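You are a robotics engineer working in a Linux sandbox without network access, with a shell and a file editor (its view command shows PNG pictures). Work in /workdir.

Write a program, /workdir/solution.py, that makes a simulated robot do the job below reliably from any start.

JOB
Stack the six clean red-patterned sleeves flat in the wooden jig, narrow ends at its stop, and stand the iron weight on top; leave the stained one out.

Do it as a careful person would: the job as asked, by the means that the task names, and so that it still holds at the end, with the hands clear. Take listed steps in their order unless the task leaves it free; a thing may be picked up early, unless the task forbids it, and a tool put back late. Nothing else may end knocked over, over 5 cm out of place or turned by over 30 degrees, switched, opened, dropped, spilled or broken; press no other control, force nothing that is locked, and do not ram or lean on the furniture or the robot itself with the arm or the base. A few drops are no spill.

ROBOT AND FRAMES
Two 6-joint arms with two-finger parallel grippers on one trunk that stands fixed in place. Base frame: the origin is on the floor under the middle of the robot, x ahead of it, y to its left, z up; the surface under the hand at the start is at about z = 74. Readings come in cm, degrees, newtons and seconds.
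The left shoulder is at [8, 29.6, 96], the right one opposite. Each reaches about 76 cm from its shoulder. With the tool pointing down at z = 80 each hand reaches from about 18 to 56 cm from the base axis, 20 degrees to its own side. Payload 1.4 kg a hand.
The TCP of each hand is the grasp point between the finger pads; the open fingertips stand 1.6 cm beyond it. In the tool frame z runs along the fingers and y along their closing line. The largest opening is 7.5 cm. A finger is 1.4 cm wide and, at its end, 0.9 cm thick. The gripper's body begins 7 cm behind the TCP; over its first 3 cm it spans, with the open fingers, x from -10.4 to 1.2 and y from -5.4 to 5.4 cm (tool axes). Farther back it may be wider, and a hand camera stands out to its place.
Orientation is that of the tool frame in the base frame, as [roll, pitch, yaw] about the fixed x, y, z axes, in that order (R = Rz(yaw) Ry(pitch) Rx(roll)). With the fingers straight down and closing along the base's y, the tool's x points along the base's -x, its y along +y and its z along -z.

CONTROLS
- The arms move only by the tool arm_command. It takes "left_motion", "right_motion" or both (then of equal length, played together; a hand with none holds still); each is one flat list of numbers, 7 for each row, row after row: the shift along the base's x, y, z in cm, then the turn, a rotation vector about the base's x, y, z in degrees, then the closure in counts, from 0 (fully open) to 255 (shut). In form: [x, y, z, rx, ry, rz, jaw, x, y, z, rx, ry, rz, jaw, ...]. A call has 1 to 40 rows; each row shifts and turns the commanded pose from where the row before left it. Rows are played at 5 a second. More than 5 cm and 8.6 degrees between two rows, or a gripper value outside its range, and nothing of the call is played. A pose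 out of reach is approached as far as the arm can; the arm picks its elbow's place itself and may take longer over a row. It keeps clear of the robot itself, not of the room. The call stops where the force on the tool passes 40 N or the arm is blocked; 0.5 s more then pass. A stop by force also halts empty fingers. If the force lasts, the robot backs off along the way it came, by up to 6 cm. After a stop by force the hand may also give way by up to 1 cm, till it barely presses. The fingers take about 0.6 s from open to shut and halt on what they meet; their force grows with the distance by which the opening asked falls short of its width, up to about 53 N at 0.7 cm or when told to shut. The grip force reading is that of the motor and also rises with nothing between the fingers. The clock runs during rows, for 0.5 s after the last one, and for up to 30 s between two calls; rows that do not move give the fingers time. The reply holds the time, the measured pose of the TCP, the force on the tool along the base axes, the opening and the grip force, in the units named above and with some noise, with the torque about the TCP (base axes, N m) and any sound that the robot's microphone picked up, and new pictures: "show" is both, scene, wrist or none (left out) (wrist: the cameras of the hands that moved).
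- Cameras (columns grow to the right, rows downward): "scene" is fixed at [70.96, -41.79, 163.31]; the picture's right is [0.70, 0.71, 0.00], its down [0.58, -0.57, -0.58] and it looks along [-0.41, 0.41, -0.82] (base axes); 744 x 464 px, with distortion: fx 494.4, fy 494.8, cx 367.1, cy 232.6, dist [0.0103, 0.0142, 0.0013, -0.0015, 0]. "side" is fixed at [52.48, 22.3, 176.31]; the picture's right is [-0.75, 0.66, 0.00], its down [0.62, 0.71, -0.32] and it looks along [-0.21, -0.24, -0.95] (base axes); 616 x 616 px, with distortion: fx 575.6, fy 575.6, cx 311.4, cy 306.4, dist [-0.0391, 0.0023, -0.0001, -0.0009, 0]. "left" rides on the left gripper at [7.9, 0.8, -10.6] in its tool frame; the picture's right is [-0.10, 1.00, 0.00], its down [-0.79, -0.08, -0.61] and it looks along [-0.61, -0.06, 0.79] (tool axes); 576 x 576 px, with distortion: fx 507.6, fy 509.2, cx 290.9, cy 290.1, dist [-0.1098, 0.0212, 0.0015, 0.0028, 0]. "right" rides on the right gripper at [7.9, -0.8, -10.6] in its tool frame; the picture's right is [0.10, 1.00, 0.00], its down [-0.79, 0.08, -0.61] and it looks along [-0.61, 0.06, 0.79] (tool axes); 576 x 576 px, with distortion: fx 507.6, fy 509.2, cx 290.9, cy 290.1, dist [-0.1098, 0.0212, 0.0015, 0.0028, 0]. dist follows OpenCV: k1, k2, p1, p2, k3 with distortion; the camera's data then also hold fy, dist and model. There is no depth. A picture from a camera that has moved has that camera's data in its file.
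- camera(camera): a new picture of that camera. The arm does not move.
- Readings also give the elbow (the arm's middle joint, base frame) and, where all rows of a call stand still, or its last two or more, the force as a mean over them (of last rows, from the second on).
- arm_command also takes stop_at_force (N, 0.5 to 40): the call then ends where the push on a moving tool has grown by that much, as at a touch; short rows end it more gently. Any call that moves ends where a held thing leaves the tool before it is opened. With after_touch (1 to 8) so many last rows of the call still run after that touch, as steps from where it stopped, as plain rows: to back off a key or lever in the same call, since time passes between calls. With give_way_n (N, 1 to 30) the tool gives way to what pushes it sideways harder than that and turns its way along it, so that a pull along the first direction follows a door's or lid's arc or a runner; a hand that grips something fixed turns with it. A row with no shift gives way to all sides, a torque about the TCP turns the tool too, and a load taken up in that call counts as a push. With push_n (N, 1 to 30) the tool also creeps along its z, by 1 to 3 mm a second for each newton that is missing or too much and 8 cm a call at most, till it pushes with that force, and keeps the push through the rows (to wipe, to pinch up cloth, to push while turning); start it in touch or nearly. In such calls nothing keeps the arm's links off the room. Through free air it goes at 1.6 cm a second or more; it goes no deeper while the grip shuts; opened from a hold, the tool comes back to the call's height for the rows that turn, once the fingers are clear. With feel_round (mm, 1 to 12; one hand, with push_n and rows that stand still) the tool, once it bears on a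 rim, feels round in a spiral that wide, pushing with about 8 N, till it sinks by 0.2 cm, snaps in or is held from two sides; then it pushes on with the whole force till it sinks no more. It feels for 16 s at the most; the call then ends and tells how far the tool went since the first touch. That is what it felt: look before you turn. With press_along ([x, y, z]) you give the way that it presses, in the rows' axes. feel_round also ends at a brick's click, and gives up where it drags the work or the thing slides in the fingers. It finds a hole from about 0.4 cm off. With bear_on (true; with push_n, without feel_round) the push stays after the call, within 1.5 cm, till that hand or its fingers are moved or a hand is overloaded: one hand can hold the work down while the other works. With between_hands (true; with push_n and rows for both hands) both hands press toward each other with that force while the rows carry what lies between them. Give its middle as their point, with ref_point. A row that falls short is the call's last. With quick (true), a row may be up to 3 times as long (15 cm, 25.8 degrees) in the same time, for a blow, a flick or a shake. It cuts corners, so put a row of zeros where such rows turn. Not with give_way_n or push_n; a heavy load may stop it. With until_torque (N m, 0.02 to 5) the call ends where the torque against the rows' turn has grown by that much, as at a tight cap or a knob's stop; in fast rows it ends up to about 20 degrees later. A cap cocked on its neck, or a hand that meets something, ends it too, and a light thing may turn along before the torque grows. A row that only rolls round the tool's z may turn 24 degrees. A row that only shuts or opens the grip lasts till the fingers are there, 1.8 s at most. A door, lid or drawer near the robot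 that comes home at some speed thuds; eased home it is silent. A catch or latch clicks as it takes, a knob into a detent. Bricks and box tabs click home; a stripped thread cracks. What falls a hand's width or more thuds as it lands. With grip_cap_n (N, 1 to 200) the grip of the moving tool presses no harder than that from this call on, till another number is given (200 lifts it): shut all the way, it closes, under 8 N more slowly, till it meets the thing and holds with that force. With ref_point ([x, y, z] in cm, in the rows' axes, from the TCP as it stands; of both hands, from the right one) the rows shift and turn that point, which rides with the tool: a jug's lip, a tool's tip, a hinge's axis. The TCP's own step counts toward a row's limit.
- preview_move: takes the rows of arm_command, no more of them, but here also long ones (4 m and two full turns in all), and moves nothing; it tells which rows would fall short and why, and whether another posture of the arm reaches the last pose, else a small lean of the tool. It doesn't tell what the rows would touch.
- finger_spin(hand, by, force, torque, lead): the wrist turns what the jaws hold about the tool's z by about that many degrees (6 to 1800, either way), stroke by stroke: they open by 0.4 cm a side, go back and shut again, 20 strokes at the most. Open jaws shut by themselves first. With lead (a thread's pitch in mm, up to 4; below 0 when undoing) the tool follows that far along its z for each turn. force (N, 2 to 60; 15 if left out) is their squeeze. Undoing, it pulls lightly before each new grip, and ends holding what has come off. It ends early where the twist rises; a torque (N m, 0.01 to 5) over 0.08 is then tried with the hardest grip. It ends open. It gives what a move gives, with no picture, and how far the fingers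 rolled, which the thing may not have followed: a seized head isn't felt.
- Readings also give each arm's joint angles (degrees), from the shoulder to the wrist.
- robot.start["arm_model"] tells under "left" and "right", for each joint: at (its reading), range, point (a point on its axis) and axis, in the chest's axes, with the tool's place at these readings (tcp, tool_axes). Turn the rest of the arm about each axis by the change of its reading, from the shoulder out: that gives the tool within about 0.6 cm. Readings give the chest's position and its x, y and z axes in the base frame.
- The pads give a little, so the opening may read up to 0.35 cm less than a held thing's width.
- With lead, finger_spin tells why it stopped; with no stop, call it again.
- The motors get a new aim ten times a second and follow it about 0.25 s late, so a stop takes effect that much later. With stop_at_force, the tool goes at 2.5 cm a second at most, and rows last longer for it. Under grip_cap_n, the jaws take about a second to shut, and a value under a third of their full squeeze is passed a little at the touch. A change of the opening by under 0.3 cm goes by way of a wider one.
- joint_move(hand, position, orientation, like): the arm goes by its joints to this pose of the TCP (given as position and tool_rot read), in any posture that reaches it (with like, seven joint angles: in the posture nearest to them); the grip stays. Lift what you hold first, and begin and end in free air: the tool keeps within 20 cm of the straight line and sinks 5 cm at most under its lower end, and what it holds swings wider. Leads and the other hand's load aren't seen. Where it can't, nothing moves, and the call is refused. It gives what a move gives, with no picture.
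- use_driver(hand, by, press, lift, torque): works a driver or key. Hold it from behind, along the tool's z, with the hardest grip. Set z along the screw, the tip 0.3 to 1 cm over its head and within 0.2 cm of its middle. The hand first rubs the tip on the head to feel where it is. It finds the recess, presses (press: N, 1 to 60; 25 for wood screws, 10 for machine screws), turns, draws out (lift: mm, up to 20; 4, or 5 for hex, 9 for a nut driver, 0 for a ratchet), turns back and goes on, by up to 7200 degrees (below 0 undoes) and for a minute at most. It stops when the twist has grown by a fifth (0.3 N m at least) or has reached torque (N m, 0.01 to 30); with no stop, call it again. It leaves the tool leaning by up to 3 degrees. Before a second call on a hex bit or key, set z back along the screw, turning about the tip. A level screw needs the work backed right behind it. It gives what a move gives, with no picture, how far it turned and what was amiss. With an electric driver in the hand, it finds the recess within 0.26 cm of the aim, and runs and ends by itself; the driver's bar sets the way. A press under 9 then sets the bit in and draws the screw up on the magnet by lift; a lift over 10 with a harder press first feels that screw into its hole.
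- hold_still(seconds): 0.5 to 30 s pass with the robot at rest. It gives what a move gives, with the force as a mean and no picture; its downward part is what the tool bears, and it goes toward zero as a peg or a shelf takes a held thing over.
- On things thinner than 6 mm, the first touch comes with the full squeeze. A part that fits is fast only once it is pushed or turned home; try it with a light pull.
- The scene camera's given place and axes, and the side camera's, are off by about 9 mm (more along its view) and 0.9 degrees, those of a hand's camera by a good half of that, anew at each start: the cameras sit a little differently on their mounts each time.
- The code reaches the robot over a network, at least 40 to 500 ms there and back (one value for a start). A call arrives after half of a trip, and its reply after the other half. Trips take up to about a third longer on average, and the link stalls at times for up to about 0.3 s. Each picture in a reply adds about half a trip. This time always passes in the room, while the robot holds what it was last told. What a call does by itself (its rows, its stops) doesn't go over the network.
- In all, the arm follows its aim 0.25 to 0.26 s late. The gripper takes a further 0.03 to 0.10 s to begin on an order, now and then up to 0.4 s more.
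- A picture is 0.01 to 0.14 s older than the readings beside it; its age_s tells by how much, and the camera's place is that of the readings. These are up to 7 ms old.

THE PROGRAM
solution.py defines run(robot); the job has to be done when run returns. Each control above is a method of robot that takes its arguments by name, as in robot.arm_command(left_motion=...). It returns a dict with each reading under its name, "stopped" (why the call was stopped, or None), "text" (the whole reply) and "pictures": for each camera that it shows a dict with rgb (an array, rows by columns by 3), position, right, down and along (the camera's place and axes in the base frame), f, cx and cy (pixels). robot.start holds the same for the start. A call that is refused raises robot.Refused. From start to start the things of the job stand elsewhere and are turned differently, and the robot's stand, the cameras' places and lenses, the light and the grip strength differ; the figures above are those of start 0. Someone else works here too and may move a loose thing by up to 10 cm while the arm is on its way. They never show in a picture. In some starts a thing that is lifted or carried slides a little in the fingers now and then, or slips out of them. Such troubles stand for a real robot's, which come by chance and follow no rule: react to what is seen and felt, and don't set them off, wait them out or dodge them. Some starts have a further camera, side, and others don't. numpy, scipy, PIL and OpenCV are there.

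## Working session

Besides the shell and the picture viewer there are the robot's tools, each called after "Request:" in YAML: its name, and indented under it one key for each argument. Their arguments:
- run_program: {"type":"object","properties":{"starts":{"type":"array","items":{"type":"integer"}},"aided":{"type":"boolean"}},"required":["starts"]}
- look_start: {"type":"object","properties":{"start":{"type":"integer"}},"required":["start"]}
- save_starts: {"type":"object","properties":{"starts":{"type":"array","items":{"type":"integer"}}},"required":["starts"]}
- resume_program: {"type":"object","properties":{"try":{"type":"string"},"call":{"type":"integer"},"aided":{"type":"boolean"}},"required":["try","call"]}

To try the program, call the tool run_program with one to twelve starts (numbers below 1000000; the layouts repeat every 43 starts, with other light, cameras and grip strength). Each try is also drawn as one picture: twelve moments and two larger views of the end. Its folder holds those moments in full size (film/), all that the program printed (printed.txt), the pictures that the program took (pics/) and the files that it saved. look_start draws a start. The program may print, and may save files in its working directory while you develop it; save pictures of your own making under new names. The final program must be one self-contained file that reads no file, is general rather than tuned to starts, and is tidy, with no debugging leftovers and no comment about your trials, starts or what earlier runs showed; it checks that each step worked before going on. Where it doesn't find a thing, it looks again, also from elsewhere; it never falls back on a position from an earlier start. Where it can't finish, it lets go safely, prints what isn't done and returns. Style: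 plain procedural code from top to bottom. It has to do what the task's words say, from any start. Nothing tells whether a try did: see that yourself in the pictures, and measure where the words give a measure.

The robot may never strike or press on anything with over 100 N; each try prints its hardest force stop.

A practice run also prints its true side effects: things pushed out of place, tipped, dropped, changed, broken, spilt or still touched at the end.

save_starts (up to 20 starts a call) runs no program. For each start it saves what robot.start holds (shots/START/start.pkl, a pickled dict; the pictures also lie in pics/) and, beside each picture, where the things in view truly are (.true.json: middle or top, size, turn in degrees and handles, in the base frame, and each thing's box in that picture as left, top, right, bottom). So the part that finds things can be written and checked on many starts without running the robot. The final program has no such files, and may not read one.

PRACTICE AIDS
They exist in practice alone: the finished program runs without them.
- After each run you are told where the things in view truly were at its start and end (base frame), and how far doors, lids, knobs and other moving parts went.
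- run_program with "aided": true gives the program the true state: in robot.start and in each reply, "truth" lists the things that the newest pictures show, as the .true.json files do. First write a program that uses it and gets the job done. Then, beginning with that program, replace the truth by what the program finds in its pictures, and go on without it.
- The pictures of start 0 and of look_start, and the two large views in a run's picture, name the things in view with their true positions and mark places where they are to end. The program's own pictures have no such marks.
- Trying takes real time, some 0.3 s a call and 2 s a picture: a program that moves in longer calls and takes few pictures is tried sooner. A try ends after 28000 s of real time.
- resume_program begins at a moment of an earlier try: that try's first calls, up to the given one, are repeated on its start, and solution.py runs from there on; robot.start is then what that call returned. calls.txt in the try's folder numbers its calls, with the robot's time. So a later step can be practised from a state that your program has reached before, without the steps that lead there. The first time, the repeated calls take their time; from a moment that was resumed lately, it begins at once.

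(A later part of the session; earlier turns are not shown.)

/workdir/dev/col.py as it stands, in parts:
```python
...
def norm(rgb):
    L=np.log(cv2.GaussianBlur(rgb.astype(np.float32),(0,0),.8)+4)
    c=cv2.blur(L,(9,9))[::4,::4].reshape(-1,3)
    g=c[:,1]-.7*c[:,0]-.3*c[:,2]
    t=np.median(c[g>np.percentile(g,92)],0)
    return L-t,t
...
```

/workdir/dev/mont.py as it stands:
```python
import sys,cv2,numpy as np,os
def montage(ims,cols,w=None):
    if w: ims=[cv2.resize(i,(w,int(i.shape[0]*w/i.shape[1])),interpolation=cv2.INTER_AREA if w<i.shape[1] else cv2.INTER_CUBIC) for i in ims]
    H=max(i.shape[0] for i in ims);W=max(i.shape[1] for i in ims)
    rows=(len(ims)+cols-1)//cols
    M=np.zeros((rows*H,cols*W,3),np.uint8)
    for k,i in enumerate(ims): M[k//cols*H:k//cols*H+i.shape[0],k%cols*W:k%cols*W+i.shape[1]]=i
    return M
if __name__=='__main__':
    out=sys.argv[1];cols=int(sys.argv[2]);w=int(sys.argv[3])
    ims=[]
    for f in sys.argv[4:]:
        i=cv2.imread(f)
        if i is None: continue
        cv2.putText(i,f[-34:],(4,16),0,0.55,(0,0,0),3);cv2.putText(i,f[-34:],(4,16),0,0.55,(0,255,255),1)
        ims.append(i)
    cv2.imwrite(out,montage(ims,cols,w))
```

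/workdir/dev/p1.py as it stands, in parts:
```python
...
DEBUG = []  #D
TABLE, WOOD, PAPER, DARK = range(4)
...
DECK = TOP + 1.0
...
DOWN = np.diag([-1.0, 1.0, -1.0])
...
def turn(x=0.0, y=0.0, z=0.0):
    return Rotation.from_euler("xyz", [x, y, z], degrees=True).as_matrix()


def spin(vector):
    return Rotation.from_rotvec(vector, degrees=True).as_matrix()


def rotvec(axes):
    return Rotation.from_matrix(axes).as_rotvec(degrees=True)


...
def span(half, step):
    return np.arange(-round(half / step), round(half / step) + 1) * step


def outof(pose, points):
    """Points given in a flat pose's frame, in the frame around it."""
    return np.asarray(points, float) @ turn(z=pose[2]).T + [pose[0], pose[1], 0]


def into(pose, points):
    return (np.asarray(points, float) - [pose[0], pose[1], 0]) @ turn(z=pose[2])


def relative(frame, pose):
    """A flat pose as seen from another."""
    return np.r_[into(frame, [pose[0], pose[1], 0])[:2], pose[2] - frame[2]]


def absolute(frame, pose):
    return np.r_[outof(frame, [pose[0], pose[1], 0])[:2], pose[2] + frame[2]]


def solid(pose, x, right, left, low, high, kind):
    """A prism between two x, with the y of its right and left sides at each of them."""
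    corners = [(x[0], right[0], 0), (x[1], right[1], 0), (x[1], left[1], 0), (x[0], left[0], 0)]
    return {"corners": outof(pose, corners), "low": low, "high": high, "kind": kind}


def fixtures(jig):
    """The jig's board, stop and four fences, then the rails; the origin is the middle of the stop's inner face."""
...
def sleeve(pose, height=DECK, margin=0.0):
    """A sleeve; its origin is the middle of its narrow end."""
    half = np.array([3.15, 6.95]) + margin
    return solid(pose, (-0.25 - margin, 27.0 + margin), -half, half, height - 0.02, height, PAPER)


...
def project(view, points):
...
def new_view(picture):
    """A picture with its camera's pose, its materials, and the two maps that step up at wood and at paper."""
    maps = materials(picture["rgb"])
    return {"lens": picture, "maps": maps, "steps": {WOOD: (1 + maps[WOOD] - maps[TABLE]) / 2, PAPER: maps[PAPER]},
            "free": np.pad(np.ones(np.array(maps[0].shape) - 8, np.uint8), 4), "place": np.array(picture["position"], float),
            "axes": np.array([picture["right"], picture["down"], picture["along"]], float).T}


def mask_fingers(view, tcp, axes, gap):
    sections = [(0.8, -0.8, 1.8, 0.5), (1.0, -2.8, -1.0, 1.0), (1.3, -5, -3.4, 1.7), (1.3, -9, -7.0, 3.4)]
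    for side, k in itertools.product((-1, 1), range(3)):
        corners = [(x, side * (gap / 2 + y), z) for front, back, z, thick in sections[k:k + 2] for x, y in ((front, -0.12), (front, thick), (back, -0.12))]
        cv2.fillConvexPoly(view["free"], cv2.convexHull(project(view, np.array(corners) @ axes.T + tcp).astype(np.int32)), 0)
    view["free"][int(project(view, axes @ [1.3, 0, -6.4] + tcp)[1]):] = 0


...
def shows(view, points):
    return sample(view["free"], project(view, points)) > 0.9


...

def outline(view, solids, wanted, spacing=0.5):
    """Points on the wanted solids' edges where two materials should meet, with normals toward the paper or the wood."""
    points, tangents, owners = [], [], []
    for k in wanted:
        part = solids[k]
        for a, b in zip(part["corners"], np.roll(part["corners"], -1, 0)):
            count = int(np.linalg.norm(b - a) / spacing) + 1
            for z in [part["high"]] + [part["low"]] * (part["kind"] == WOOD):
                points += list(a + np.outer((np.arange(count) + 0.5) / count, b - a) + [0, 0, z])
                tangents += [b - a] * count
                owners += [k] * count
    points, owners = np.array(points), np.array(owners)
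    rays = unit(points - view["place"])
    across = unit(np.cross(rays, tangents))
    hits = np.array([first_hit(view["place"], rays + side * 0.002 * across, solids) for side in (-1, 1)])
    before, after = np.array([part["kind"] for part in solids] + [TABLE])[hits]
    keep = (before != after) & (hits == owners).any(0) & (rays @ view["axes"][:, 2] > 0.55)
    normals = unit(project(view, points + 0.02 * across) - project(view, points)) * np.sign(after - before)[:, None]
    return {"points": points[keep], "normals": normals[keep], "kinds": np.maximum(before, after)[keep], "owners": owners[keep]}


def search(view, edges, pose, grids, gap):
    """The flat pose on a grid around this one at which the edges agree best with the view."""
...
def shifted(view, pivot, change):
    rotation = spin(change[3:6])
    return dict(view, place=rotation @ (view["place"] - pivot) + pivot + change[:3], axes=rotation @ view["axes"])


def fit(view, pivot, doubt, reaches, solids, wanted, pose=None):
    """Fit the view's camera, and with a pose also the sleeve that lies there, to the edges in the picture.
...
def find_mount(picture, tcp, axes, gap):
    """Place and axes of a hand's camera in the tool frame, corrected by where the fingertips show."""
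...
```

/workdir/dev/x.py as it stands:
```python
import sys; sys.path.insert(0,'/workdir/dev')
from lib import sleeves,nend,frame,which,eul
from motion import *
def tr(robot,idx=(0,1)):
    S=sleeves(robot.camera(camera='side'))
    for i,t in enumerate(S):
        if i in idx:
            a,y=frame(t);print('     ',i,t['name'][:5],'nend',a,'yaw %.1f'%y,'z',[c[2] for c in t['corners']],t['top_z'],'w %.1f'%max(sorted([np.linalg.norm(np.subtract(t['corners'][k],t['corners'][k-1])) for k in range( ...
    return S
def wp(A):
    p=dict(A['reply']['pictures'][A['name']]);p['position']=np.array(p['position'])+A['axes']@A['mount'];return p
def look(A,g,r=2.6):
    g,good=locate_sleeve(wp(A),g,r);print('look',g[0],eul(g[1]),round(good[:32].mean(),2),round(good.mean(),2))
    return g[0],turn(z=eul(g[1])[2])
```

```bash
cd /workdir/dev; cat > p2.py <<'E'


# ---------------------------------------------------------------- arms

JOINTS = [0, 1, 3, 4, 5, 6]
PLAY = np.array([0.3, 1.45, 1.15, 0.75, 0.85, 0.55])


def forward(arm, q):
    """Pose of the TCP at these joint angles, and how it changes with each of them."""
    model, axes, shift, joints = arm["model"], np.eye(3), arm["chest"], []
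    for angle, j in zip(q, JOINTS):
        point, axis = axes @ model["point"][j] + shift, axes @ model["axis"][j]
        joints.append((point, axis))
        step = spin(axis * (angle - model["at"][j]))
        axes, shift = step @ axes, step @ (shift - point) + point
    tcp = axes @ model["tcp"] + shift
    points, lines = np.array(joints).transpose(1, 0, 2)
    return tcp, axes @ np.transpose(model["tool_axes"]), np.vstack([np.radians(np.cross(lines, tcp - points).T), lines.T])


def inverse(arm, place, axes, q):
    """Joint angles for a pose, starting from q, and what is left of the distance to it."""
    low, high = np.array(arm["model"]["range"])[JOINTS].T
    for _ in range(25):
        tcp, now, jacobian = forward(arm, q)
        error = np.r_[place - tcp, rotvec(axes @ now.T)]
        if np.abs(error).max() < 0.005:
            break
        step = np.linalg.solve(jacobian.T @ jacobian + 1e-4 * np.eye(6), jacobian.T @ error)
        q = np.clip(q + step / max(1, np.abs(step).max() / 20), low, high)
    return q, np.abs(error).max()


def believe(arm, bias):
    """Take the joints to stand this far from their motors' readings."""
    arm["bias"] = bias
    arm["place"], arm["axes"], _ = forward(arm, arm["motors"] + bias)


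def read(arm, reply):
    name = arm["name"]
    place, axes = np.array(reply[name + "_position"], float), turn(*reply[name + "_tool_rot"])
    arm["motors"] = inverse(arm, place, axes, np.array(reply[name + "_joint angles"], float)[JOINTS])[0]
    arm["gap"], arm["force"], arm["reply"] = reply[name + "_finger_gap"], np.array(reply[name + "_force"], float), reply
    believe(arm, arm["bias"])


def new_arm(robot, name):
    arm = {"name": name, "robot": robot, "model": robot.start["arm_model"][name], "chest": np.array(robot.start["chest position"], float),
           "opening": 7.5, "lead": np.array([-PLAY, PLAY]), "bias": np.zeros(6), "mount": None}
    read(arm, robot.start)
    arm["aim"] = arm["home"] = arm["place"], arm["axes"]
    return arm


def move(arm, poses, opening=None, step=3.0, rest=1, free=True, **options):
    """Take the TCP through the poses on straight lines, aiming each joint past its goal by its friction.

    In free air, where the arm comes to rest teaches how much that friction is. Tells whether the move ran to its end."""
    arm["opening"] = arm["opening"] if opening is None else opening
    counts = 255 * (1 - arm["opening"] / 7.5)
    before, (aim, aim_axes) = arm["motors"], arm["aim"]
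    lead = np.clip(inverse(arm, aim, aim_axes, before)[0] - before, *arm["lead"])
    place, axes, rows, way = arm["place"], arm["axes"], [], np.zeros(6)
    q = anchor = before + arm["bias"]
    for goal, goal_axes in poses:
        swing = rotvec(goal_axes @ axes.T)
        n = int(max(np.linalg.norm(goal - place) / step, np.linalg.norm(swing) / (2.5 * step))) + 1
        for s in np.arange(1, n + 1) / n:
            q = inverse(arm, place + s * (goal - place), spin(s * swing) @ axes, q)[0]
            moving = np.abs(q - anchor) > 0.08
            way, anchor = np.where(moving, np.sign(q - anchor), way), np.where(moving, q, anchor)
            lead = np.where(way > 0, arm["lead"][1], np.where(way < 0, arm["lead"][0], 0.6 * lead + 0.4 * arm["lead"].mean(0)))
            target, target_axes, _ = forward(arm, q - arm["bias"] + lead)
            row = np.r_[target - aim, rotvec(target_axes @ aim_axes.T)]
            parts = int(max(np.linalg.norm(row[:3]) / 4.9, np.linalg.norm(row[3:]) / 8.4)) + 1
            rows += [[*(row / parts), counts]] * parts
            aim, aim_axes = target, target_axes
        place, axes = goal, goal_axes
    rows += [[0, 0, 0, 0, 0, 0, counts]] * rest
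    for k in range(0, len(rows), 40):
        chosen = {key: value for key, value in options.items() if key != "show" or k + 40 >= len(rows)}
        reply = arm["robot"].arm_command(**{arm["name"] + "_motion": np.ravel(rows[k:k + 40]).tolist()}, **chosen)
        if reply["stopped"]:
            break
    read(arm, reply)
    arm["aim"] = forward(arm, arm["motors"])[:2] if reply["stopped"] else (aim, aim_axes)
    if free and rest and not reply["stopped"]:
        lag = inverse(arm, aim, aim_axes, arm["motors"])[0] - arm["motors"]
        for j in np.flatnonzero(way * (arm["motors"] - before) > 0.15):
            side = int(way[j] > 0)
            change = np.clip(lag[j] - arm["lead"][side, j], -1.5, 1.5)
            arm["lead"][side, j] += 0.8 * change
            arm["lead"][1 - side, j] += 0.15 * change
    if len(poses): note('  mv', arm["name"][0], 't %.1f' % reply['t'], 'err', arm['place'] - poses[-1][0], rotvec(arm['axes'] @ poses[-1][1].T), 'F', arm['force'], 'gap', arm['gap'], reply['stopped'] or '')  #D
    return not reply["stopped"]


def tip_at(frame, point, tilt, gap=0.0):
    """The TCP pose that puts the right-hand fingertip at a point of a flat frame (z above the deck), the tool tilted from straight down."""
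    axes = turn(z=frame[2]) @ turn(*tilt) @ DOWN
    return outof(frame, point) + [0, 0, DECK] - axes @ [0, -gap / 2, 1.6], axes


def tip_of(arm, frame, gap=0.0):
    return into(frame, arm["place"] + arm["axes"] @ [0, -gap / 2, 1.6]) - [0, 0, DECK]


def hand_view(arm):
    """What the hand's camera shows now, placed where the arm is believed to be."""
    name = arm["name"]
    picture = arm["reply"].get("pictures", {}).get(name) or arm["robot"].camera(camera=name)["pictures"][name]
    if arm["mount"] is None:
        arm["mount"] = find_mount(picture, *forward(arm, arm["motors"])[:2], arm["gap"])
    view = dict(new_view(picture), place=arm["place"] + arm["axes"] @ arm["mount"][0], axes=arm["axes"] @ arm["mount"][1])
    mask_fingers(view, arm["place"], arm["axes"], arm["gap"])
    return view


def correct(arm, change):
    q = inverse(arm, arm["place"] + change[:3], spin(change[3:]) @ arm["axes"], arm["motors"] + arm["bias"])[0]
    believe(arm, q - arm["motors"])
E
cat > dbg.py <<'E'
np.set_printoptions(precision=2, suppress=True, linewidth=190)  #D
LAST, COUNT = [None], [0]  #D
def note(*a): print(*a, flush=True)  #D
def keep(view, edges, found): LAST[0] = view, edges, found  #D
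DEBUG.append(keep)  #D
def snap(tag, marks=()):  #D
    view, edges, found = LAST[0]; im = view['lens']['rgb'][..., ::-1].copy(); vis = shows(view, edges['points'])  #D
    for k, (u, v) in enumerate(project(view, edges['points'])):  #D
        if vis[k]: cv2.circle(im, (int(u * 8), int(v * 8)), 12, (255, 0, 0) if found[k] else (0, 0, 255), -1, cv2.LINE_AA, 3)  #D
    for u, v in project(view, np.reshape(marks, (-1, 3))): cv2.circle(im, (int(u), int(v)), 2, (255, 0, 255), -1)  #D
    COUNT[0] += 1; cv2.imwrite('v%02d_%s.jpg' % (COUNT[0], tag), im)  #D
TRUE = {}  #D
def truth(robot, tag='', lo=-99, hi=99):  #D
    if 'truth' not in robot.start: return  #D
    def poses(rep):  #D
        out = []  #D
        for t in {tuple(t['centre']): t for t in rep['truth'] if 'sleeve' in t['name']}.values():  #D
            c = np.array(t['corners']); k = int(np.argmin([np.linalg.norm(c[i] - c[(i + 1) % 4]) for i in range(4)]))  #D
            a, b = (c[k] + c[(k + 1) % 4]) / 2, (c[(k + 2) % 4] + c[(k + 3) % 4]) / 2  #D
            out.append((np.r_[a[:2], np.degrees(np.arctan2(*(b - a)[1::-1]))], t['top_z'], t['name'][0]))  #D
        return sorted(out, key=lambda o: o[0][1])  #D
    if 'J' not in TRUE: TRUE['J'] = poses(robot.start)[0][0] * [1, 1, 0] + [0.15, -16.5, 0]  #D
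    rep = robot.camera(camera='side' if 'side' in robot.start['pictures'] else 'scene')  #D
    note('     TRUE', tag, *['%s%s z%.1f' % (n if n == 's' else '', relative(TRUE['J'], p).round(1), z - 75) for p, z, n in poses(rep) if lo < p[1] - TRUE['J'][1] < hi])  #D
E
cat > p3.py <<'E'


# ---------------------------------------------------------------- looking

def things(job, without=None, margin=1.0):
    """The fixtures and the paper that may hide them; the sleeves on the rails are drawn larger by the margin."""
    parts = fixtures(job["jig"]) + [sleeve(pose, DECK, margin) for k, pose in job["row"].items() if k != without]
    return parts + [solid(job["jig"], (0, 30), (-4, -8.3), (4, 8.3), DECK, DECK + 0.2, PAPER)] * (job["stacked"] > 0)


def fixed_edges(job):
    return range(len(fixtures(job["jig"])))


def survey(robot):
    """A first idea, from the scene camera, of where the jig and the row of sleeves lie."""
    view, jig = new_view(robot.start["pictures"]["scene"]), np.array([28.0, -17.0, 0.0])
    for grids, gap in (([span(18, 1), span(25, 1), span(12, 4)], 3), ([span(1, 0.25), span(1, 0.25), span(3, 0.5)], 1.5)):
        solids = things(new_job(jig), margin=0)
        jig = search(view, outline(view, solids, range(len(solids)), 1.5), jig, grids, gap)
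    return new_job(jig)


def new_job(jig):
    return {"jig": jig, "row": {k: absolute(jig, (0.2, 16.5 + 7 * k, 0)) for k in range(7)}, "stacked": 0}


def find_camera(view, arm, job, lost):
    """The change of the hand's believed pose that fits the view to the fixtures; None if they aren't recognised."""
    solids, best = things(job, margin=0 if lost else 1), (0, None)
    wanted = range(len(solids)) if lost else fixed_edges(job)
    for tilt in itertools.product(span(3.5, 3.5) if lost else [0], repeat=2):
        tilted = shifted(view, arm["place"], np.r_[0, 0, 0, tilt, 0])
        centre = np.r_[arm["place"][:2], 0]
        grids = [span(5, 0.5), span(5, 0.5), span(4, 4)] if lost else [span(1.2, 0.3), span(0.6, 0.3), [0]]
        seen = search(tilted, outline(tilted, solids, wanted, 1.0), centre, grids, 12 if lost else 7)
        first = np.r_[(centre - seen)[:2], 0, tilt, -seen[2]]
        doubt, reaches = ((1.5, 4), (30, 18, 10, 6, 4)) if lost else ((0.5, 1.5), (16, 9, 5, 4))
        change, _, count, shares = fit(shifted(view, arm["place"], first), arm["place"] + first[:3], doubt, reaches, things(job), fixed_edges(job))
        if count > best[0] and count >= 25 and shares[0] > 0.6:
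            best = count, np.r_[first[:3] + change[:3], rotvec(spin(change[3:]) @ spin(first[3:]))]
        note('   cam', first, change, count, round(shares[0], 2))  #D
        if lost and best[0] == count: snap('lost')  #D
    return best[1]


def look(arm, job, lost=False):
    """Correct the arm's bias by its camera's picture. Returns the corrected view, or None."""
    view = hand_view(arm)
    change = find_camera(view, arm, job, lost)
    if change is None:
        snap('nolook')  #D
        return None
    view = shifted(view, arm["place"], change)
    correct(arm, change)
    return view


def find_sleeve(view, arm, job, k, room=(2.5, 3.0, 10)):
    """Look for sleeve k around where it was last known, and note where it lies."""
    solids, pose = things(job, without=k), job["row"][k]
    edges = outline(view, solids + [sleeve(pose, DECK + 0.03)], [len(solids)], 0.7)
    pose = search(view, edges, pose, [span(room[0], 0.25), span(room[1], 0.25), span(room[2], 1)], 6)
    change, pose, count, shares = fit(view, arm["place"], (0.2, 0.6), (10, 6, 4, 4), solids, fixed_edges(job), pose)
    note('   sleeve', k, relative(job["jig"], pose), change, count, np.round(shares, 2)); snap('sleeve%d' % k)  #D
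    if shares[1] < 0.5:
        return False
    correct(arm, change)
    job["row"][k] = pose
    return True


# ---------------------------------------------------------------- sleeves

SCOOP_GAP = 2.6


def look_at_jig(arm, job, lost=False):
    move(arm, [tip_at(job["jig"], (7, -3, 13 if lost else 9), (40, 0, -14))], 7.5, rest=2, show="wrist")
    return look(arm, job, lost)


def scoop(arm, job, k):
    """Slide the lower finger under the near edge of sleeve k, between two rails, and shut. Returns the grip's flat pose on the sleeve."""
    jig = job["jig"]
    tilt = (42 if relative(jig, job["row"][k])[1] < 20 else 46, 0, -14)
    move(arm, [tip_at(job["row"][k], (10.5, -9, 8), tilt, SCOOP_GAP)], SCOOP_GAP, rest=2, show="wrist")
    view = look(arm, job)
    if view is None or not find_sleeve(view, arm, job, k):
        return None
    truth(arm["robot"], 'before', 8, relative(jig, job["row"][k])[1] + 10)  #D
    edge = into(jig, outof(job["row"][k], (15.2, -5.3, 0)))
    frame = absolute(jig, (np.clip(edge[0], 14.2, 15.3), edge[1], 0))
    move(arm, [tip_at(frame, (0, -1.0, 1.6), tilt, SCOOP_GAP)])
    move(arm, [tip_at(frame, (0, -1.0, -0.75), tilt, SCOOP_GAP)], step=1, free=False)
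    level = tip_of(arm, frame, SCOOP_GAP)[2]
    note('   table', tip_of(arm, frame, SCOOP_GAP))  #D
    move(arm, [tip_at(frame, (0.1, 1.1, level), tilt, SCOOP_GAP)], step=0.6, free=False, show="wrist")
    note('   slid', tip_of(arm, frame, SCOOP_GAP))  #D
    find_sleeve(hand_view(arm), arm, job, k, (0.5, 1.0, 5))
    truth(arm["robot"], 'slid', 8, relative(jig, job["row"][k])[1] + 10)  #D
    move(arm, [], 0, rest=4)
    tip = tip_of(arm, job["row"][k])
    note('   shut', tip, arm["gap"])  #D
    if arm["gap"] < 0.05:
        return None
    grip = np.r_[tip[:2], jig[2] - job["row"][k][2]]
    tip = tip_of(arm, jig)
    move(arm, [tip_at(jig, (tip[0], tip[1], 3), tilt), tip_at(jig, (tip[0], tip[1] - 2, 10), (55, 0, -14))], rest=0)
    return grip


def lay(arm, job, grip):
    """Bring the held sleeve down between the fences, a little back where they are wider apart, and slide it up to the stop."""
    jig, yaw = job["jig"], -14 + np.clip(grip[2], -7, 7)
    x, y = grip[0] + 0.2, grip[1]
    believe(arm, job["bias at jig"])
    way = [(x + 4, y + 4.5, 13, 72), (x + 4, y + 2.5, 8.5, 72), (x + 2.5, y + 1, 5.2, 67), (x, y, 2.5, 61)]
    move(arm, [tip_at(jig, way[0][:3], (way[0][3], 0, yaw))], rest=0)
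    move(arm, [tip_at(jig, p[:3], (p[3], 0, yaw)) for p in way[1:]], step=1.5, rest=2, show="wrist")
    note('   laid', tip_of(arm, jig), arm["gap"])  #D
    move(arm, [], 2, rest=3)
    move(arm, [tip_at(jig, (x, y - 3, 2.5), (61, 0, yaw)), tip_at(jig, (x, y - 3.5, 5), (61, 0, -14))], step=1.2, rest=2, show="wrist")
    job["stacked"] += 1
    if look(arm, job) is not None:
        job["bias at jig"] = arm["bias"]
        snap('laid')  #D
    truth(arm["robot"], 'laid')  #D
E
cat > p4.py <<'E'


def run(robot):
    right, left = new_arm(robot, "right"), new_arm(robot, "left")
    job = survey(robot)
    note(job["jig"])
    move(right, [(right["place"] + [0, 0, 0.5], right["axes"])], rest=0)
    look_at_jig(right, job, lost=True)
    read_place = forward(right, right["motors"])[0]
    shift = np.r_[(read_place - right["place"])[:2], 0]
    job = new_job(job["jig"] + shift)
    correct(right, np.r_[shift, 0, 0, 0])
    note(job["jig"], right["bias"])
    move(right, [tip_at(job["jig"], (14, -6.5, 5), (61, 0, -14))], 2, rest=2, show="wrist")
    look(right, job); snap('jig0')
    job["bias at jig"] = right["bias"]
    for k in (0, 1):
        grip = scoop(right, job, k)
        if grip is None:
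            return
        del job["row"][k]
        lay(right, job, grip)
        look_at_jig(right, job); snap('check')
E
cat > build.sh <<'E'
cd /workdir/dev; cat p1.py dbg.py p2.py p3.py ${1:-p4.py} > ../solution.py; python3 -c "import ast;ast.parse(open('/workdir/solution.py').read())"
E
sh build.sh
```

```text
(no output)
```

Request:
run_program:
  starts: [1,2]
  aided: true

```text
start 1: the program ran to its end; ended at 24 s after 10 calls; force stops 0; side effects: none; picture: runs/027_start1/film.png
truly, at the start (base frame, cm): red-patterned sleeve middle [43.4, 39.2, 75.0]; red-patterned sleeve middle [43.7, 31.9, 75.0]; red-patterned sleeve middle [44.0, 25.1, 75.0]; red-patterned sleeve middle [43.4, 17.9, 75.0]; red-patterned sleeve middle [44.0, 3.9, 75.0]; red-patterned sleeve middle [43.4, -3.2, 75.0]; round iron weight middle [63.7, -15.8, 76.3], turned -60.0 degrees; red locking key middle [33.5, -37.0, 75.0], turned -83.0 degrees; steel printing frame middle [36.0, -54.5, 74.9], turned -90.0 degrees; red locking key middle [41.5, -37.0, 75.0], turned -98.0 degrees; stained red-patterned sleeve middle [43.7, 11.1, 75.0]; spit picture block middle [52.8, -41.5, 75.2], turned -2.0 degrees; letter r block middle [52.8, -48.0, 75.2], turned -96.0 degrees; letter a block middle [52.8, -35.0, 75.2], turned -87.0 degrees; letter a block middle [60.5, -46.1, 75.2], turned 88.0 degrees; letter o block middle [60.5, -40.6, 75.2], turned -85.0 degrees
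truly, at the end (base frame, cm): red-patterned sleeve middle [43.4, 39.2, 75.0]; red-patterned sleeve middle [43.7, 31.9, 75.0]; red-patterned sleeve middle [44.0, 25.1, 75.0]; red-patterned sleeve middle [43.4, 17.9, 75.0]; red-patterned sleeve middle [44.0, 3.9, 75.0]; red-patterned sleeve middle [43.4, -3.2, 75.0]; round iron weight middle [63.7, -15.8, 76.3], turned -60.0 degrees; stained red-patterned sleeve middle [43.7, 11.1, 75.0]; letter a block middle [52.8, -35.0, 75.2], turned -87.0 degrees; red locking key middle [41.5, -37.0, 75.0], turned -98.0 degrees; red locking key middle [33.5, -37.0, 75.0], turned -83.0 degrees; letter m block middle [60.5, -35.0, 75.2], turned -94.0 degrees; spit picture block middle [52.8, -41.5, 75.2], turned -2.0 degrees; letter o block middle [60.5, -40.6, 75.2], turned -85.0 degrees; letter r block middle [52.8, -48.0, 75.2], turned -96.0 degrees; letter a block middle [60.5, -46.1, 75.2], turned 88.0 degrees
[ 29.   -20.25   1.  ]
  mv r t 2.3 err [-0.06  0.01  0.06] [-0.2 -0.3 -0.1] F [ 0.7  1.1 -3.6] gap 7.5 
  mv r t 5.0 err [-0.38 -0.04 -0.5 ] [-0.16  1.06  0.  ] F [ 1. -1.  3.] gap 7.5 
   cam [-2.  -0.5  0.  -3.5 -3.5 -0. ] [ 1.66 -0.3  -0.71  2.11  1.68  1.46] 120 0.94
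   cam [ 0.   0.   0.  -3.5  0.  -0. ] [-0.33 -0.8  -0.71  2.15 -1.81  1.51] 120 0.94
   cam [ 2.5  0.   0.  -3.5  3.5 -0. ] [-2.83 -0.8  -0.71  2.2  -5.31  1.55] 120 0.94
   cam [-3.  -2.5  0.   0.  -3.5  4. ] [ 2.67  1.7  -0.71 -1.3   1.59 -2.59] 120 0.94
   cam [ 0. -2.  0.  0.  0.  4.] [-0.33  1.2  -0.71 -1.27 -1.9  -2.54] 120 0.94
   cam [ 2.5 -1.5  0.   0.   3.5  4. ] [-2.83  0.7  -0.71 -1.22 -5.4  -2.5 ] 120 0.94
   cam [-4.5 -4.5  0.   3.5 -3.5  4. ] [ 4.17  3.7  -0.71 -4.8   1.54 -2.65] 120 0.94
   cam [-1.  -3.5  0.   3.5  0.   4. ] [ 0.67  2.7  -0.71 -4.76 -1.95 -2.6 ] 120 0.94
   cam [ 0.5 -3.   0.   3.5  3.5  4. ] [-0.83  2.2  -0.71 -4.72 -5.44 -2.56] 120 0.94
[ 29.34 -19.45   1.  ] [ 0.58 -0.28  1.39 -2.45  0.97 -1.16]
  mv r t 11.8 err [ 0.16 -0.09  0.05] [-0.33 -0.31 -0.23] F [-4.7  4.5  2.1] gap 1.99 
   cam [-0.6  0.3  0.   0.   0.  -0. ] [ 0.86  0.21 -0.21 -0.35  0.33  0.91] 74 0.9
  mv r t 14.6 err [-0.16  0.19  0.27] [ 0.16 -0.42  0.35] F [ 5.2 -0.2 -1.2] gap 2.58 
   cam [-0.3 -0.3  0.   0.   0.  -0. ] [-0.05 -0.08  0.18  1.01  0.06 -0.72] 44 1.0
   sleeve 0 [ 0.01 16.54 -1.14] [-0.01 -0.02  0.    0.08 -0.01 -0.02] 48 [0.98 1.03]
     TRUE before [-0.1 16.5 -0.6] z0.1 [ 0.5 23.5 -0.2] z0.1
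  mv r t 17.6 err [ 0.17 -0.19 -0.14] [-0.14 -0.02 -0.09] F [-5.5 -1.3  3.4] gap 2.58 
  mv r t 19.1 err [ 0.31 -0.09  1.8 ] [ 0.39 -0.04 -0.6 ] F [-4.  -4.7 13. ] gap 2.58 
   table [ 0.31 -1.09  1.05]
  mv r t 20.8 err [ 0.49 -1.84  0.04] [-1.38  1.49 -3.06] F [ -6.  -10.    9.2] gap 2.6 
   slid [ 0.51 -0.8   1.09]
   sleeve 0 [-0.21 16.55 -1.01] [ 0.11 -0.07 -0.15 -0.19  0.18 -0.37] 44 [1.02 1.05]
     TRUE slid [-0.1 16.5 -0.6] z0.1 [ 0.5 23.5 -0.2] z0.1
   shut [16.17 -3.43  1.68] 0.01

start 2: the program ran to its end; ended at 25 s after 10 calls; force stops 0; side effects: none; picture: runs/027_start2/film.png
truly, at the start (base frame, cm): red-patterned sleeve middle [33.4, 34.2, 75.0]; red-patterned sleeve middle [33.7, 26.9, 75.0]; red-patterned sleeve middle [34.0, 20.1, 75.0]; red-patterned sleeve middle [33.4, 12.9, 75.0]; red-patterned sleeve middle [34.0, -1.1, 75.0]; red-patterned sleeve middle [33.4, -8.2, 75.0]; round iron weight middle [64.8, -29.9, 76.3], turned -159.0 degrees; stained red-patterned sleeve middle [33.7, 6.1, 75.0]; red locking key middle [23.5, -42.0, 75.0], turned -83.0 degrees; red locking key middle [31.5, -42.0, 75.0], turned -98.0 degrees; steel printing frame middle [26.0, -59.5, 74.9], turned -90.0 degrees; spit picture block middle [42.8, -46.5, 75.2], turned -2.0 degrees; letter r block middle [42.8, -53.0, 75.2], turned -96.0 degrees; letter a block middle [42.8, -40.0, 75.2], turned -87.0 degrees; letter o block middle [50.5, -45.6, 75.2], turned -85.0 degrees; letter a block middle [50.5, -51.1, 75.2], turned 88.0 degrees
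truly, at the end (base frame, cm): red-patterned sleeve middle [33.4, 34.2, 75.0]; red-patterned sleeve middle [33.7, 26.9, 75.0]; red-patterned sleeve middle [34.0, 20.1, 75.0]; red-patterned sleeve middle [33.4, 12.9, 75.0]; red-patterned sleeve middle [34.0, -1.1, 75.0]; red-patterned sleeve middle [33.4, -8.2, 75.0]; round iron weight middle [64.8, -29.9, 76.3], turned -159.0 degrees; stained red-patterned sleeve middle [33.7, 6.1, 75.0]; letter a block middle [42.8, -40.0, 75.2], turned -87.0 degrees; red locking key middle [31.5, -42.0, 75.0], turned -98.0 degrees; red locking key middle [23.5, -42.0, 75.0], turned -83.0 degrees; letter m block middle [50.5, -40.0, 75.2], turned -94.0 degrees; spit picture block middle [42.8, -46.5, 75.2], turned -2.0 degrees; letter o block middle [50.5, -45.6, 75.2], turned -85.0 degrees; letter r block middle [42.8, -53.0, 75.2], turned -96.0 degrees; letter a block middle [50.5, -51.1, 75.2], turned 88.0 degrees
[ 18.5 -21.    1. ]
  mv r t 2.6 err [0.04 0.01 0.04] [-0.1 -0.1  0. ] F [-2.   1.9 -2.3] gap 7.5 
  mv r t 5.4 err [-0.21  0.08  0.05] [-0.46 -0.2  -0.1 ] F [ 2.4 -3.9  0.9] gap 7.5 
   cam [-5.   3.5  0.  -3.5 -3.5 -0. ] [ 3.94 -0.12 -0.76  1.27  2.86  2.95] 106 0.96
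   cam [-0.5  3.5  0.  -3.5  0.   4. ] [-0.56 -0.12 -0.75  1.38 -0.69 -0.97] 106 0.96
   cam [ 1.5  3.5  0.  -3.5  3.5  4. ] [-2.55 -0.1  -0.76  1.41 -4.19 -0.89] 106 0.95
   cam [-5.   2.   0.   0.  -3.5  4. ] [ 3.93  1.38 -0.76 -2.18  2.7  -1.07] 106 0.96
   cam [-2.   2.5  0.   0.   0.   4. ] [ 0.94  0.88 -0.76 -2.1  -0.79 -0.99] 106 0.96
   cam [0.  2.5 0.  0.  3.5 4. ] [-1.06  0.88 -0.75 -2.01 -4.28 -0.92] 106 0.96
   cam [-5.   0.5  0.   3.5 -3.5  4. ] [ 3.93  2.88 -0.76 -5.68  2.61 -1.09] 106 0.96
   cam [-2.   1.   0.   3.5  0.   4. ] [ 0.94  2.38 -0.76 -5.6  -0.88 -1.02] 106 0.96
   cam [-0.5  1.5  0.   3.5  3.5  4. ] [-0.56  1.88 -0.76 -5.51 -4.37 -0.95] 106 0.96
[ 19.56 -24.38   1.  ] [ 1.78  0.87  0.05 -1.27  1.91 -1.47]
  mv r t 13.0 err [ 0.19 -0.01 -0.37] [-0.25 -0.19 -0.22] F [-2.5  5.5  1.7] gap 2.03 
   cam [ 0.3  0.6  0.   0.   0.  -0. ] [ 0.16 -0.05  0.09 -0.25 -0.22  0.72] 67 0.88
  mv r t 15.8 err [-0.06 -0.07 -0.02] [-0.01  0.08  0.39] F [ 4.6 -3.  -0.6] gap 2.59 
   cam [ 1.2 -0.6  0.   0.   0.  -0. ] [ 0.48  0.2  -1.04 -0.09  1.69 -0.41] 29 0.76
   sleeve 0 [-0.22 16.64 -1.29] [ 0.03  0.02 -0.01 -0.13  0.11  0.03] 29 [0.67 1.06]
     TRUE before [-0.1 16.5 -0.6] z0.1 [ 0.5 23.5 -0.2] z0.1
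  mv r t 18.8 err [ 0.04  0.03 -0.25] [ 0.    0.52 -0.24] F [-4.1 -1.5  2.5] gap 2.59 
  mv r t 20.5 err [-0.24 -0.05 -0.01] [-0.14 -0.05  0.28] F [ 0.9 -0.4  2.2] gap 2.59 
   table [-0.24 -1.05 -0.76]
  mv r t 22.3 err [ 0.15 -0.04  0.1 ] [-0.03 -0.18  0.09] F [-3.8 -2.   3.4] gap 2.59 
   slid [ 0.26  1.06 -0.66]
   sleeve 0 [-0.69 16.77 -1.55] [-1.07 -0.66  1.67 -0.03  0.01 -0.41] 24 [1.   1.05]
     TRUE slid [-0.1 16.5 -0.6] z0.1 [ 0.5 23.5 -0.2] z0.1
   shut [15.24 -3.96  1.91] 0.0
```

```bash
cd /workdir; ls runs/027_start1 runs/027_start1/pics; python3 dev/mont.py dev/a.png 4 440 runs/027_start1/v09* runs/027_start1/v1*.jpg runs/027_start2/v09* runs/027_start2/v1*.jpg
```

```text
runs/027_start1:
calls.txt
film
film.png
pics
printed.txt
solution.py
v01_lost.jpg
v02_lost.jpg
v03_lost.jpg
v04_lost.jpg
v05_lost.jpg
v06_lost.jpg
v07_lost.jpg
v08_lost.jpg
v09_lost.jpg
v10_jig0.jpg
v11_sleeve0.jpg
v12_sleeve0.jpg

runs/027_start1/pics:
000_left.json
000_left.png
000_right.json
000_right.png
000_scene.json
000_scene.png
000_side.json
000_side.png
002_right.json
002_right.png
004_right.json
004_right.png
006_right.json
006_right.png
007_side.json
007_side.png
011_right.json
011_right.png
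012_side.json
012_side.png
```

View /workdir/dev/a.png

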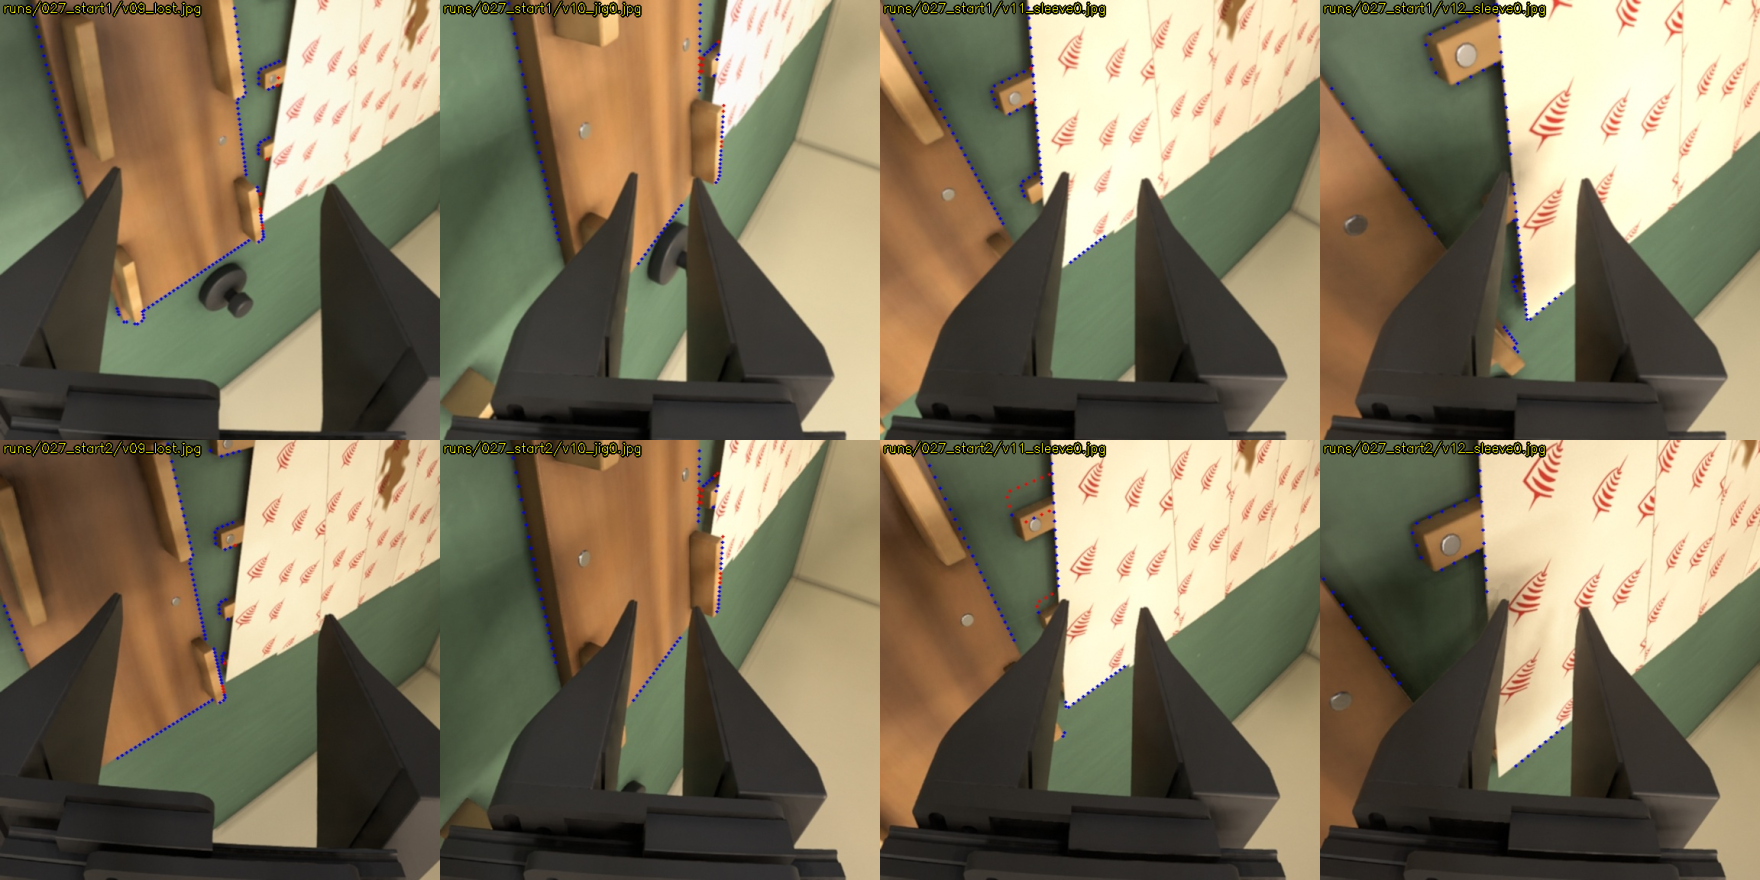

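```bash
cd /workdir/dev; python3 - <<'E'
s=open('p3.py').read()
a=s.index('def find_camera');b=s.index('def look(')
s=s[:a]+'''def find_camera(view, arm, job, lost):
    """The change of the hand's believed pose that fits the view to the fixtures; None if they aren't recognised."""
    solids, centre, best = things(job, margin=0), np.r_[arm["place"][:2], 0], (0, None)
    edges = outline(view, solids, range(len(solids)), 0.8)
    tries = [(centre, 0.5), (search(view, edges, centre, [span(1.5, 0.3), span(1.5, 0.3), [0]], 7), 0.7)] * (not lost)
    for seen, doubt in tries + [(None, 1.5)]:
        if seen is None:
            seen = search(view, edges, centre, [span(5, 0.5), span(5, 0.5), span(4, 4)], 12)
        first = np.r_[(centre - seen)[:2], 0, 0, 0, -seen[2]]
        reaches = [reach for reach in (30, 18, 10, 6, 4) if reach < 40 * doubt]
        change, _, count, shares = fit(shifted(view, arm["place"], first), arm["place"] + first[:3], (doubt, 3 * doubt), reaches, things(job), fixed_edges(job))
        note('   cam', first[[0, 1, 5]], change, count, round(shares[0], 2))  #D
        if count > 1.1 * best[0] and count >= 40 and shares[0] > 0.65:
            best = count, np.r_[first[:3] + change[:3], rotvec(spin(change[3:]) @ spin(first[3:]))]
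            if shares[0] > 0.85:
                break
    return best[1]


'''+s[b:]
s=s.replace('''    view = hand_view(arm)
    change = find_camera''','''    view = hand_view(arm)
    dump(arm, job)  #D
    change = find_camera''')
s=s.replace('''    tilt = (42 if relative(jig, job["row"][k])[1] < 20 else 46, 0, -14)
    move(arm, [tip_at(job["row"][k], (10.5, -9, 8), tilt, SCOOP_GAP)], SCOOP_GAP, rest=2, show="wrist")''','''    cramped = relative(jig, job["row"][k])[1] < 20
    tilt = (42, 0, -16) if cramped else (46, 0, -14)
    move(arm, [tip_at(job["row"][k], (9, -8, 9), tilt)], 7.5, rest=2, show="wrist")''')
s=s.replace('''    move(arm, [tip_at(frame, (0, -1.0, 1.6), tilt, SCOOP_GAP)])
    move(arm, [tip_at(frame, (0, -1.0, -0.75), tilt, SCOOP_GAP)], step=1, free=False)
    level = tip_of(arm, frame, SCOOP_GAP)[2]
    note('   table', tip_of(arm, frame, SCOOP_GAP))  #D
    move(arm, [tip_at(frame, (0.1, 1.1, level), tilt, SCOOP_GAP)], step=0.6, free=False, show="wrist")''','''    back = -1.3 if cramped else 0
    move(arm, [tip_at(frame, (back - 1, -1.5, 4.5), tilt, SCOOP_GAP), tip_at(frame, (back, -0.9, 1.6), tilt, SCOOP_GAP)], SCOOP_GAP, step=2)
    for depth in (-0.85, -1.4):
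        move(arm, [tip_at(frame, (back, -0.9, depth), tilt, SCOOP_GAP)], step=1, free=False)
        level = tip_of(arm, frame, SCOOP_GAP)[2]
        note('   table', tip_of(arm, frame, SCOOP_GAP))  #D
        if level > depth + 0.2:
            break
    move(arm, [tip_at(frame, (back / 2, 1.1, level), tilt, SCOOP_GAP)], step=0.6, free=False, show="wrist")''')
s=s.replace('''    find_sleeve(hand_view(arm), arm, job, k, (0.5, 1.0, 5))''','''    dump(arm, job)  #D
    find_sleeve(hand_view(arm), arm, job, k, (0.5, 1.0, 5))''')
open('p3.py','w').write(s)
s=open('p1.py').read()
s=s.replace("def outline(view, solids, wanted, spacing=0.5)","def outline(view, solids, wanted, spacing=0.33)")
open('p1.py','w').write(s)
s=open('dbg.py').read()
s+='''DUMPS = [0]  #D
def dump(arm, job):  #D
    import pickle; DUMPS[0] += 1  #D
    a = {k: v for k, v in arm.items() if k != 'robot'}; a['reply'] = {'pictures': {k: dict(v) for k, v in a['reply'].get('pictures', {}).items()}}  #D
    pickle.dump((a, job), open('d%02d.pkl' % DUMPS[0], 'wb')); note('   dump', DUMPS[0])  #D
'''
open('dbg.py','w').write(s)
s=open('p4.py').read()
s=s.replace("lost=True)","lost=True); snap('lost')").replace("    move(right, [(right[\"place\"] + [0, 0, 0.5], right[\"axes\"])], rest=0)\n","")
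open('p4.py','w').write(s)
E
sh build.sh
```

```text
(no output)
```

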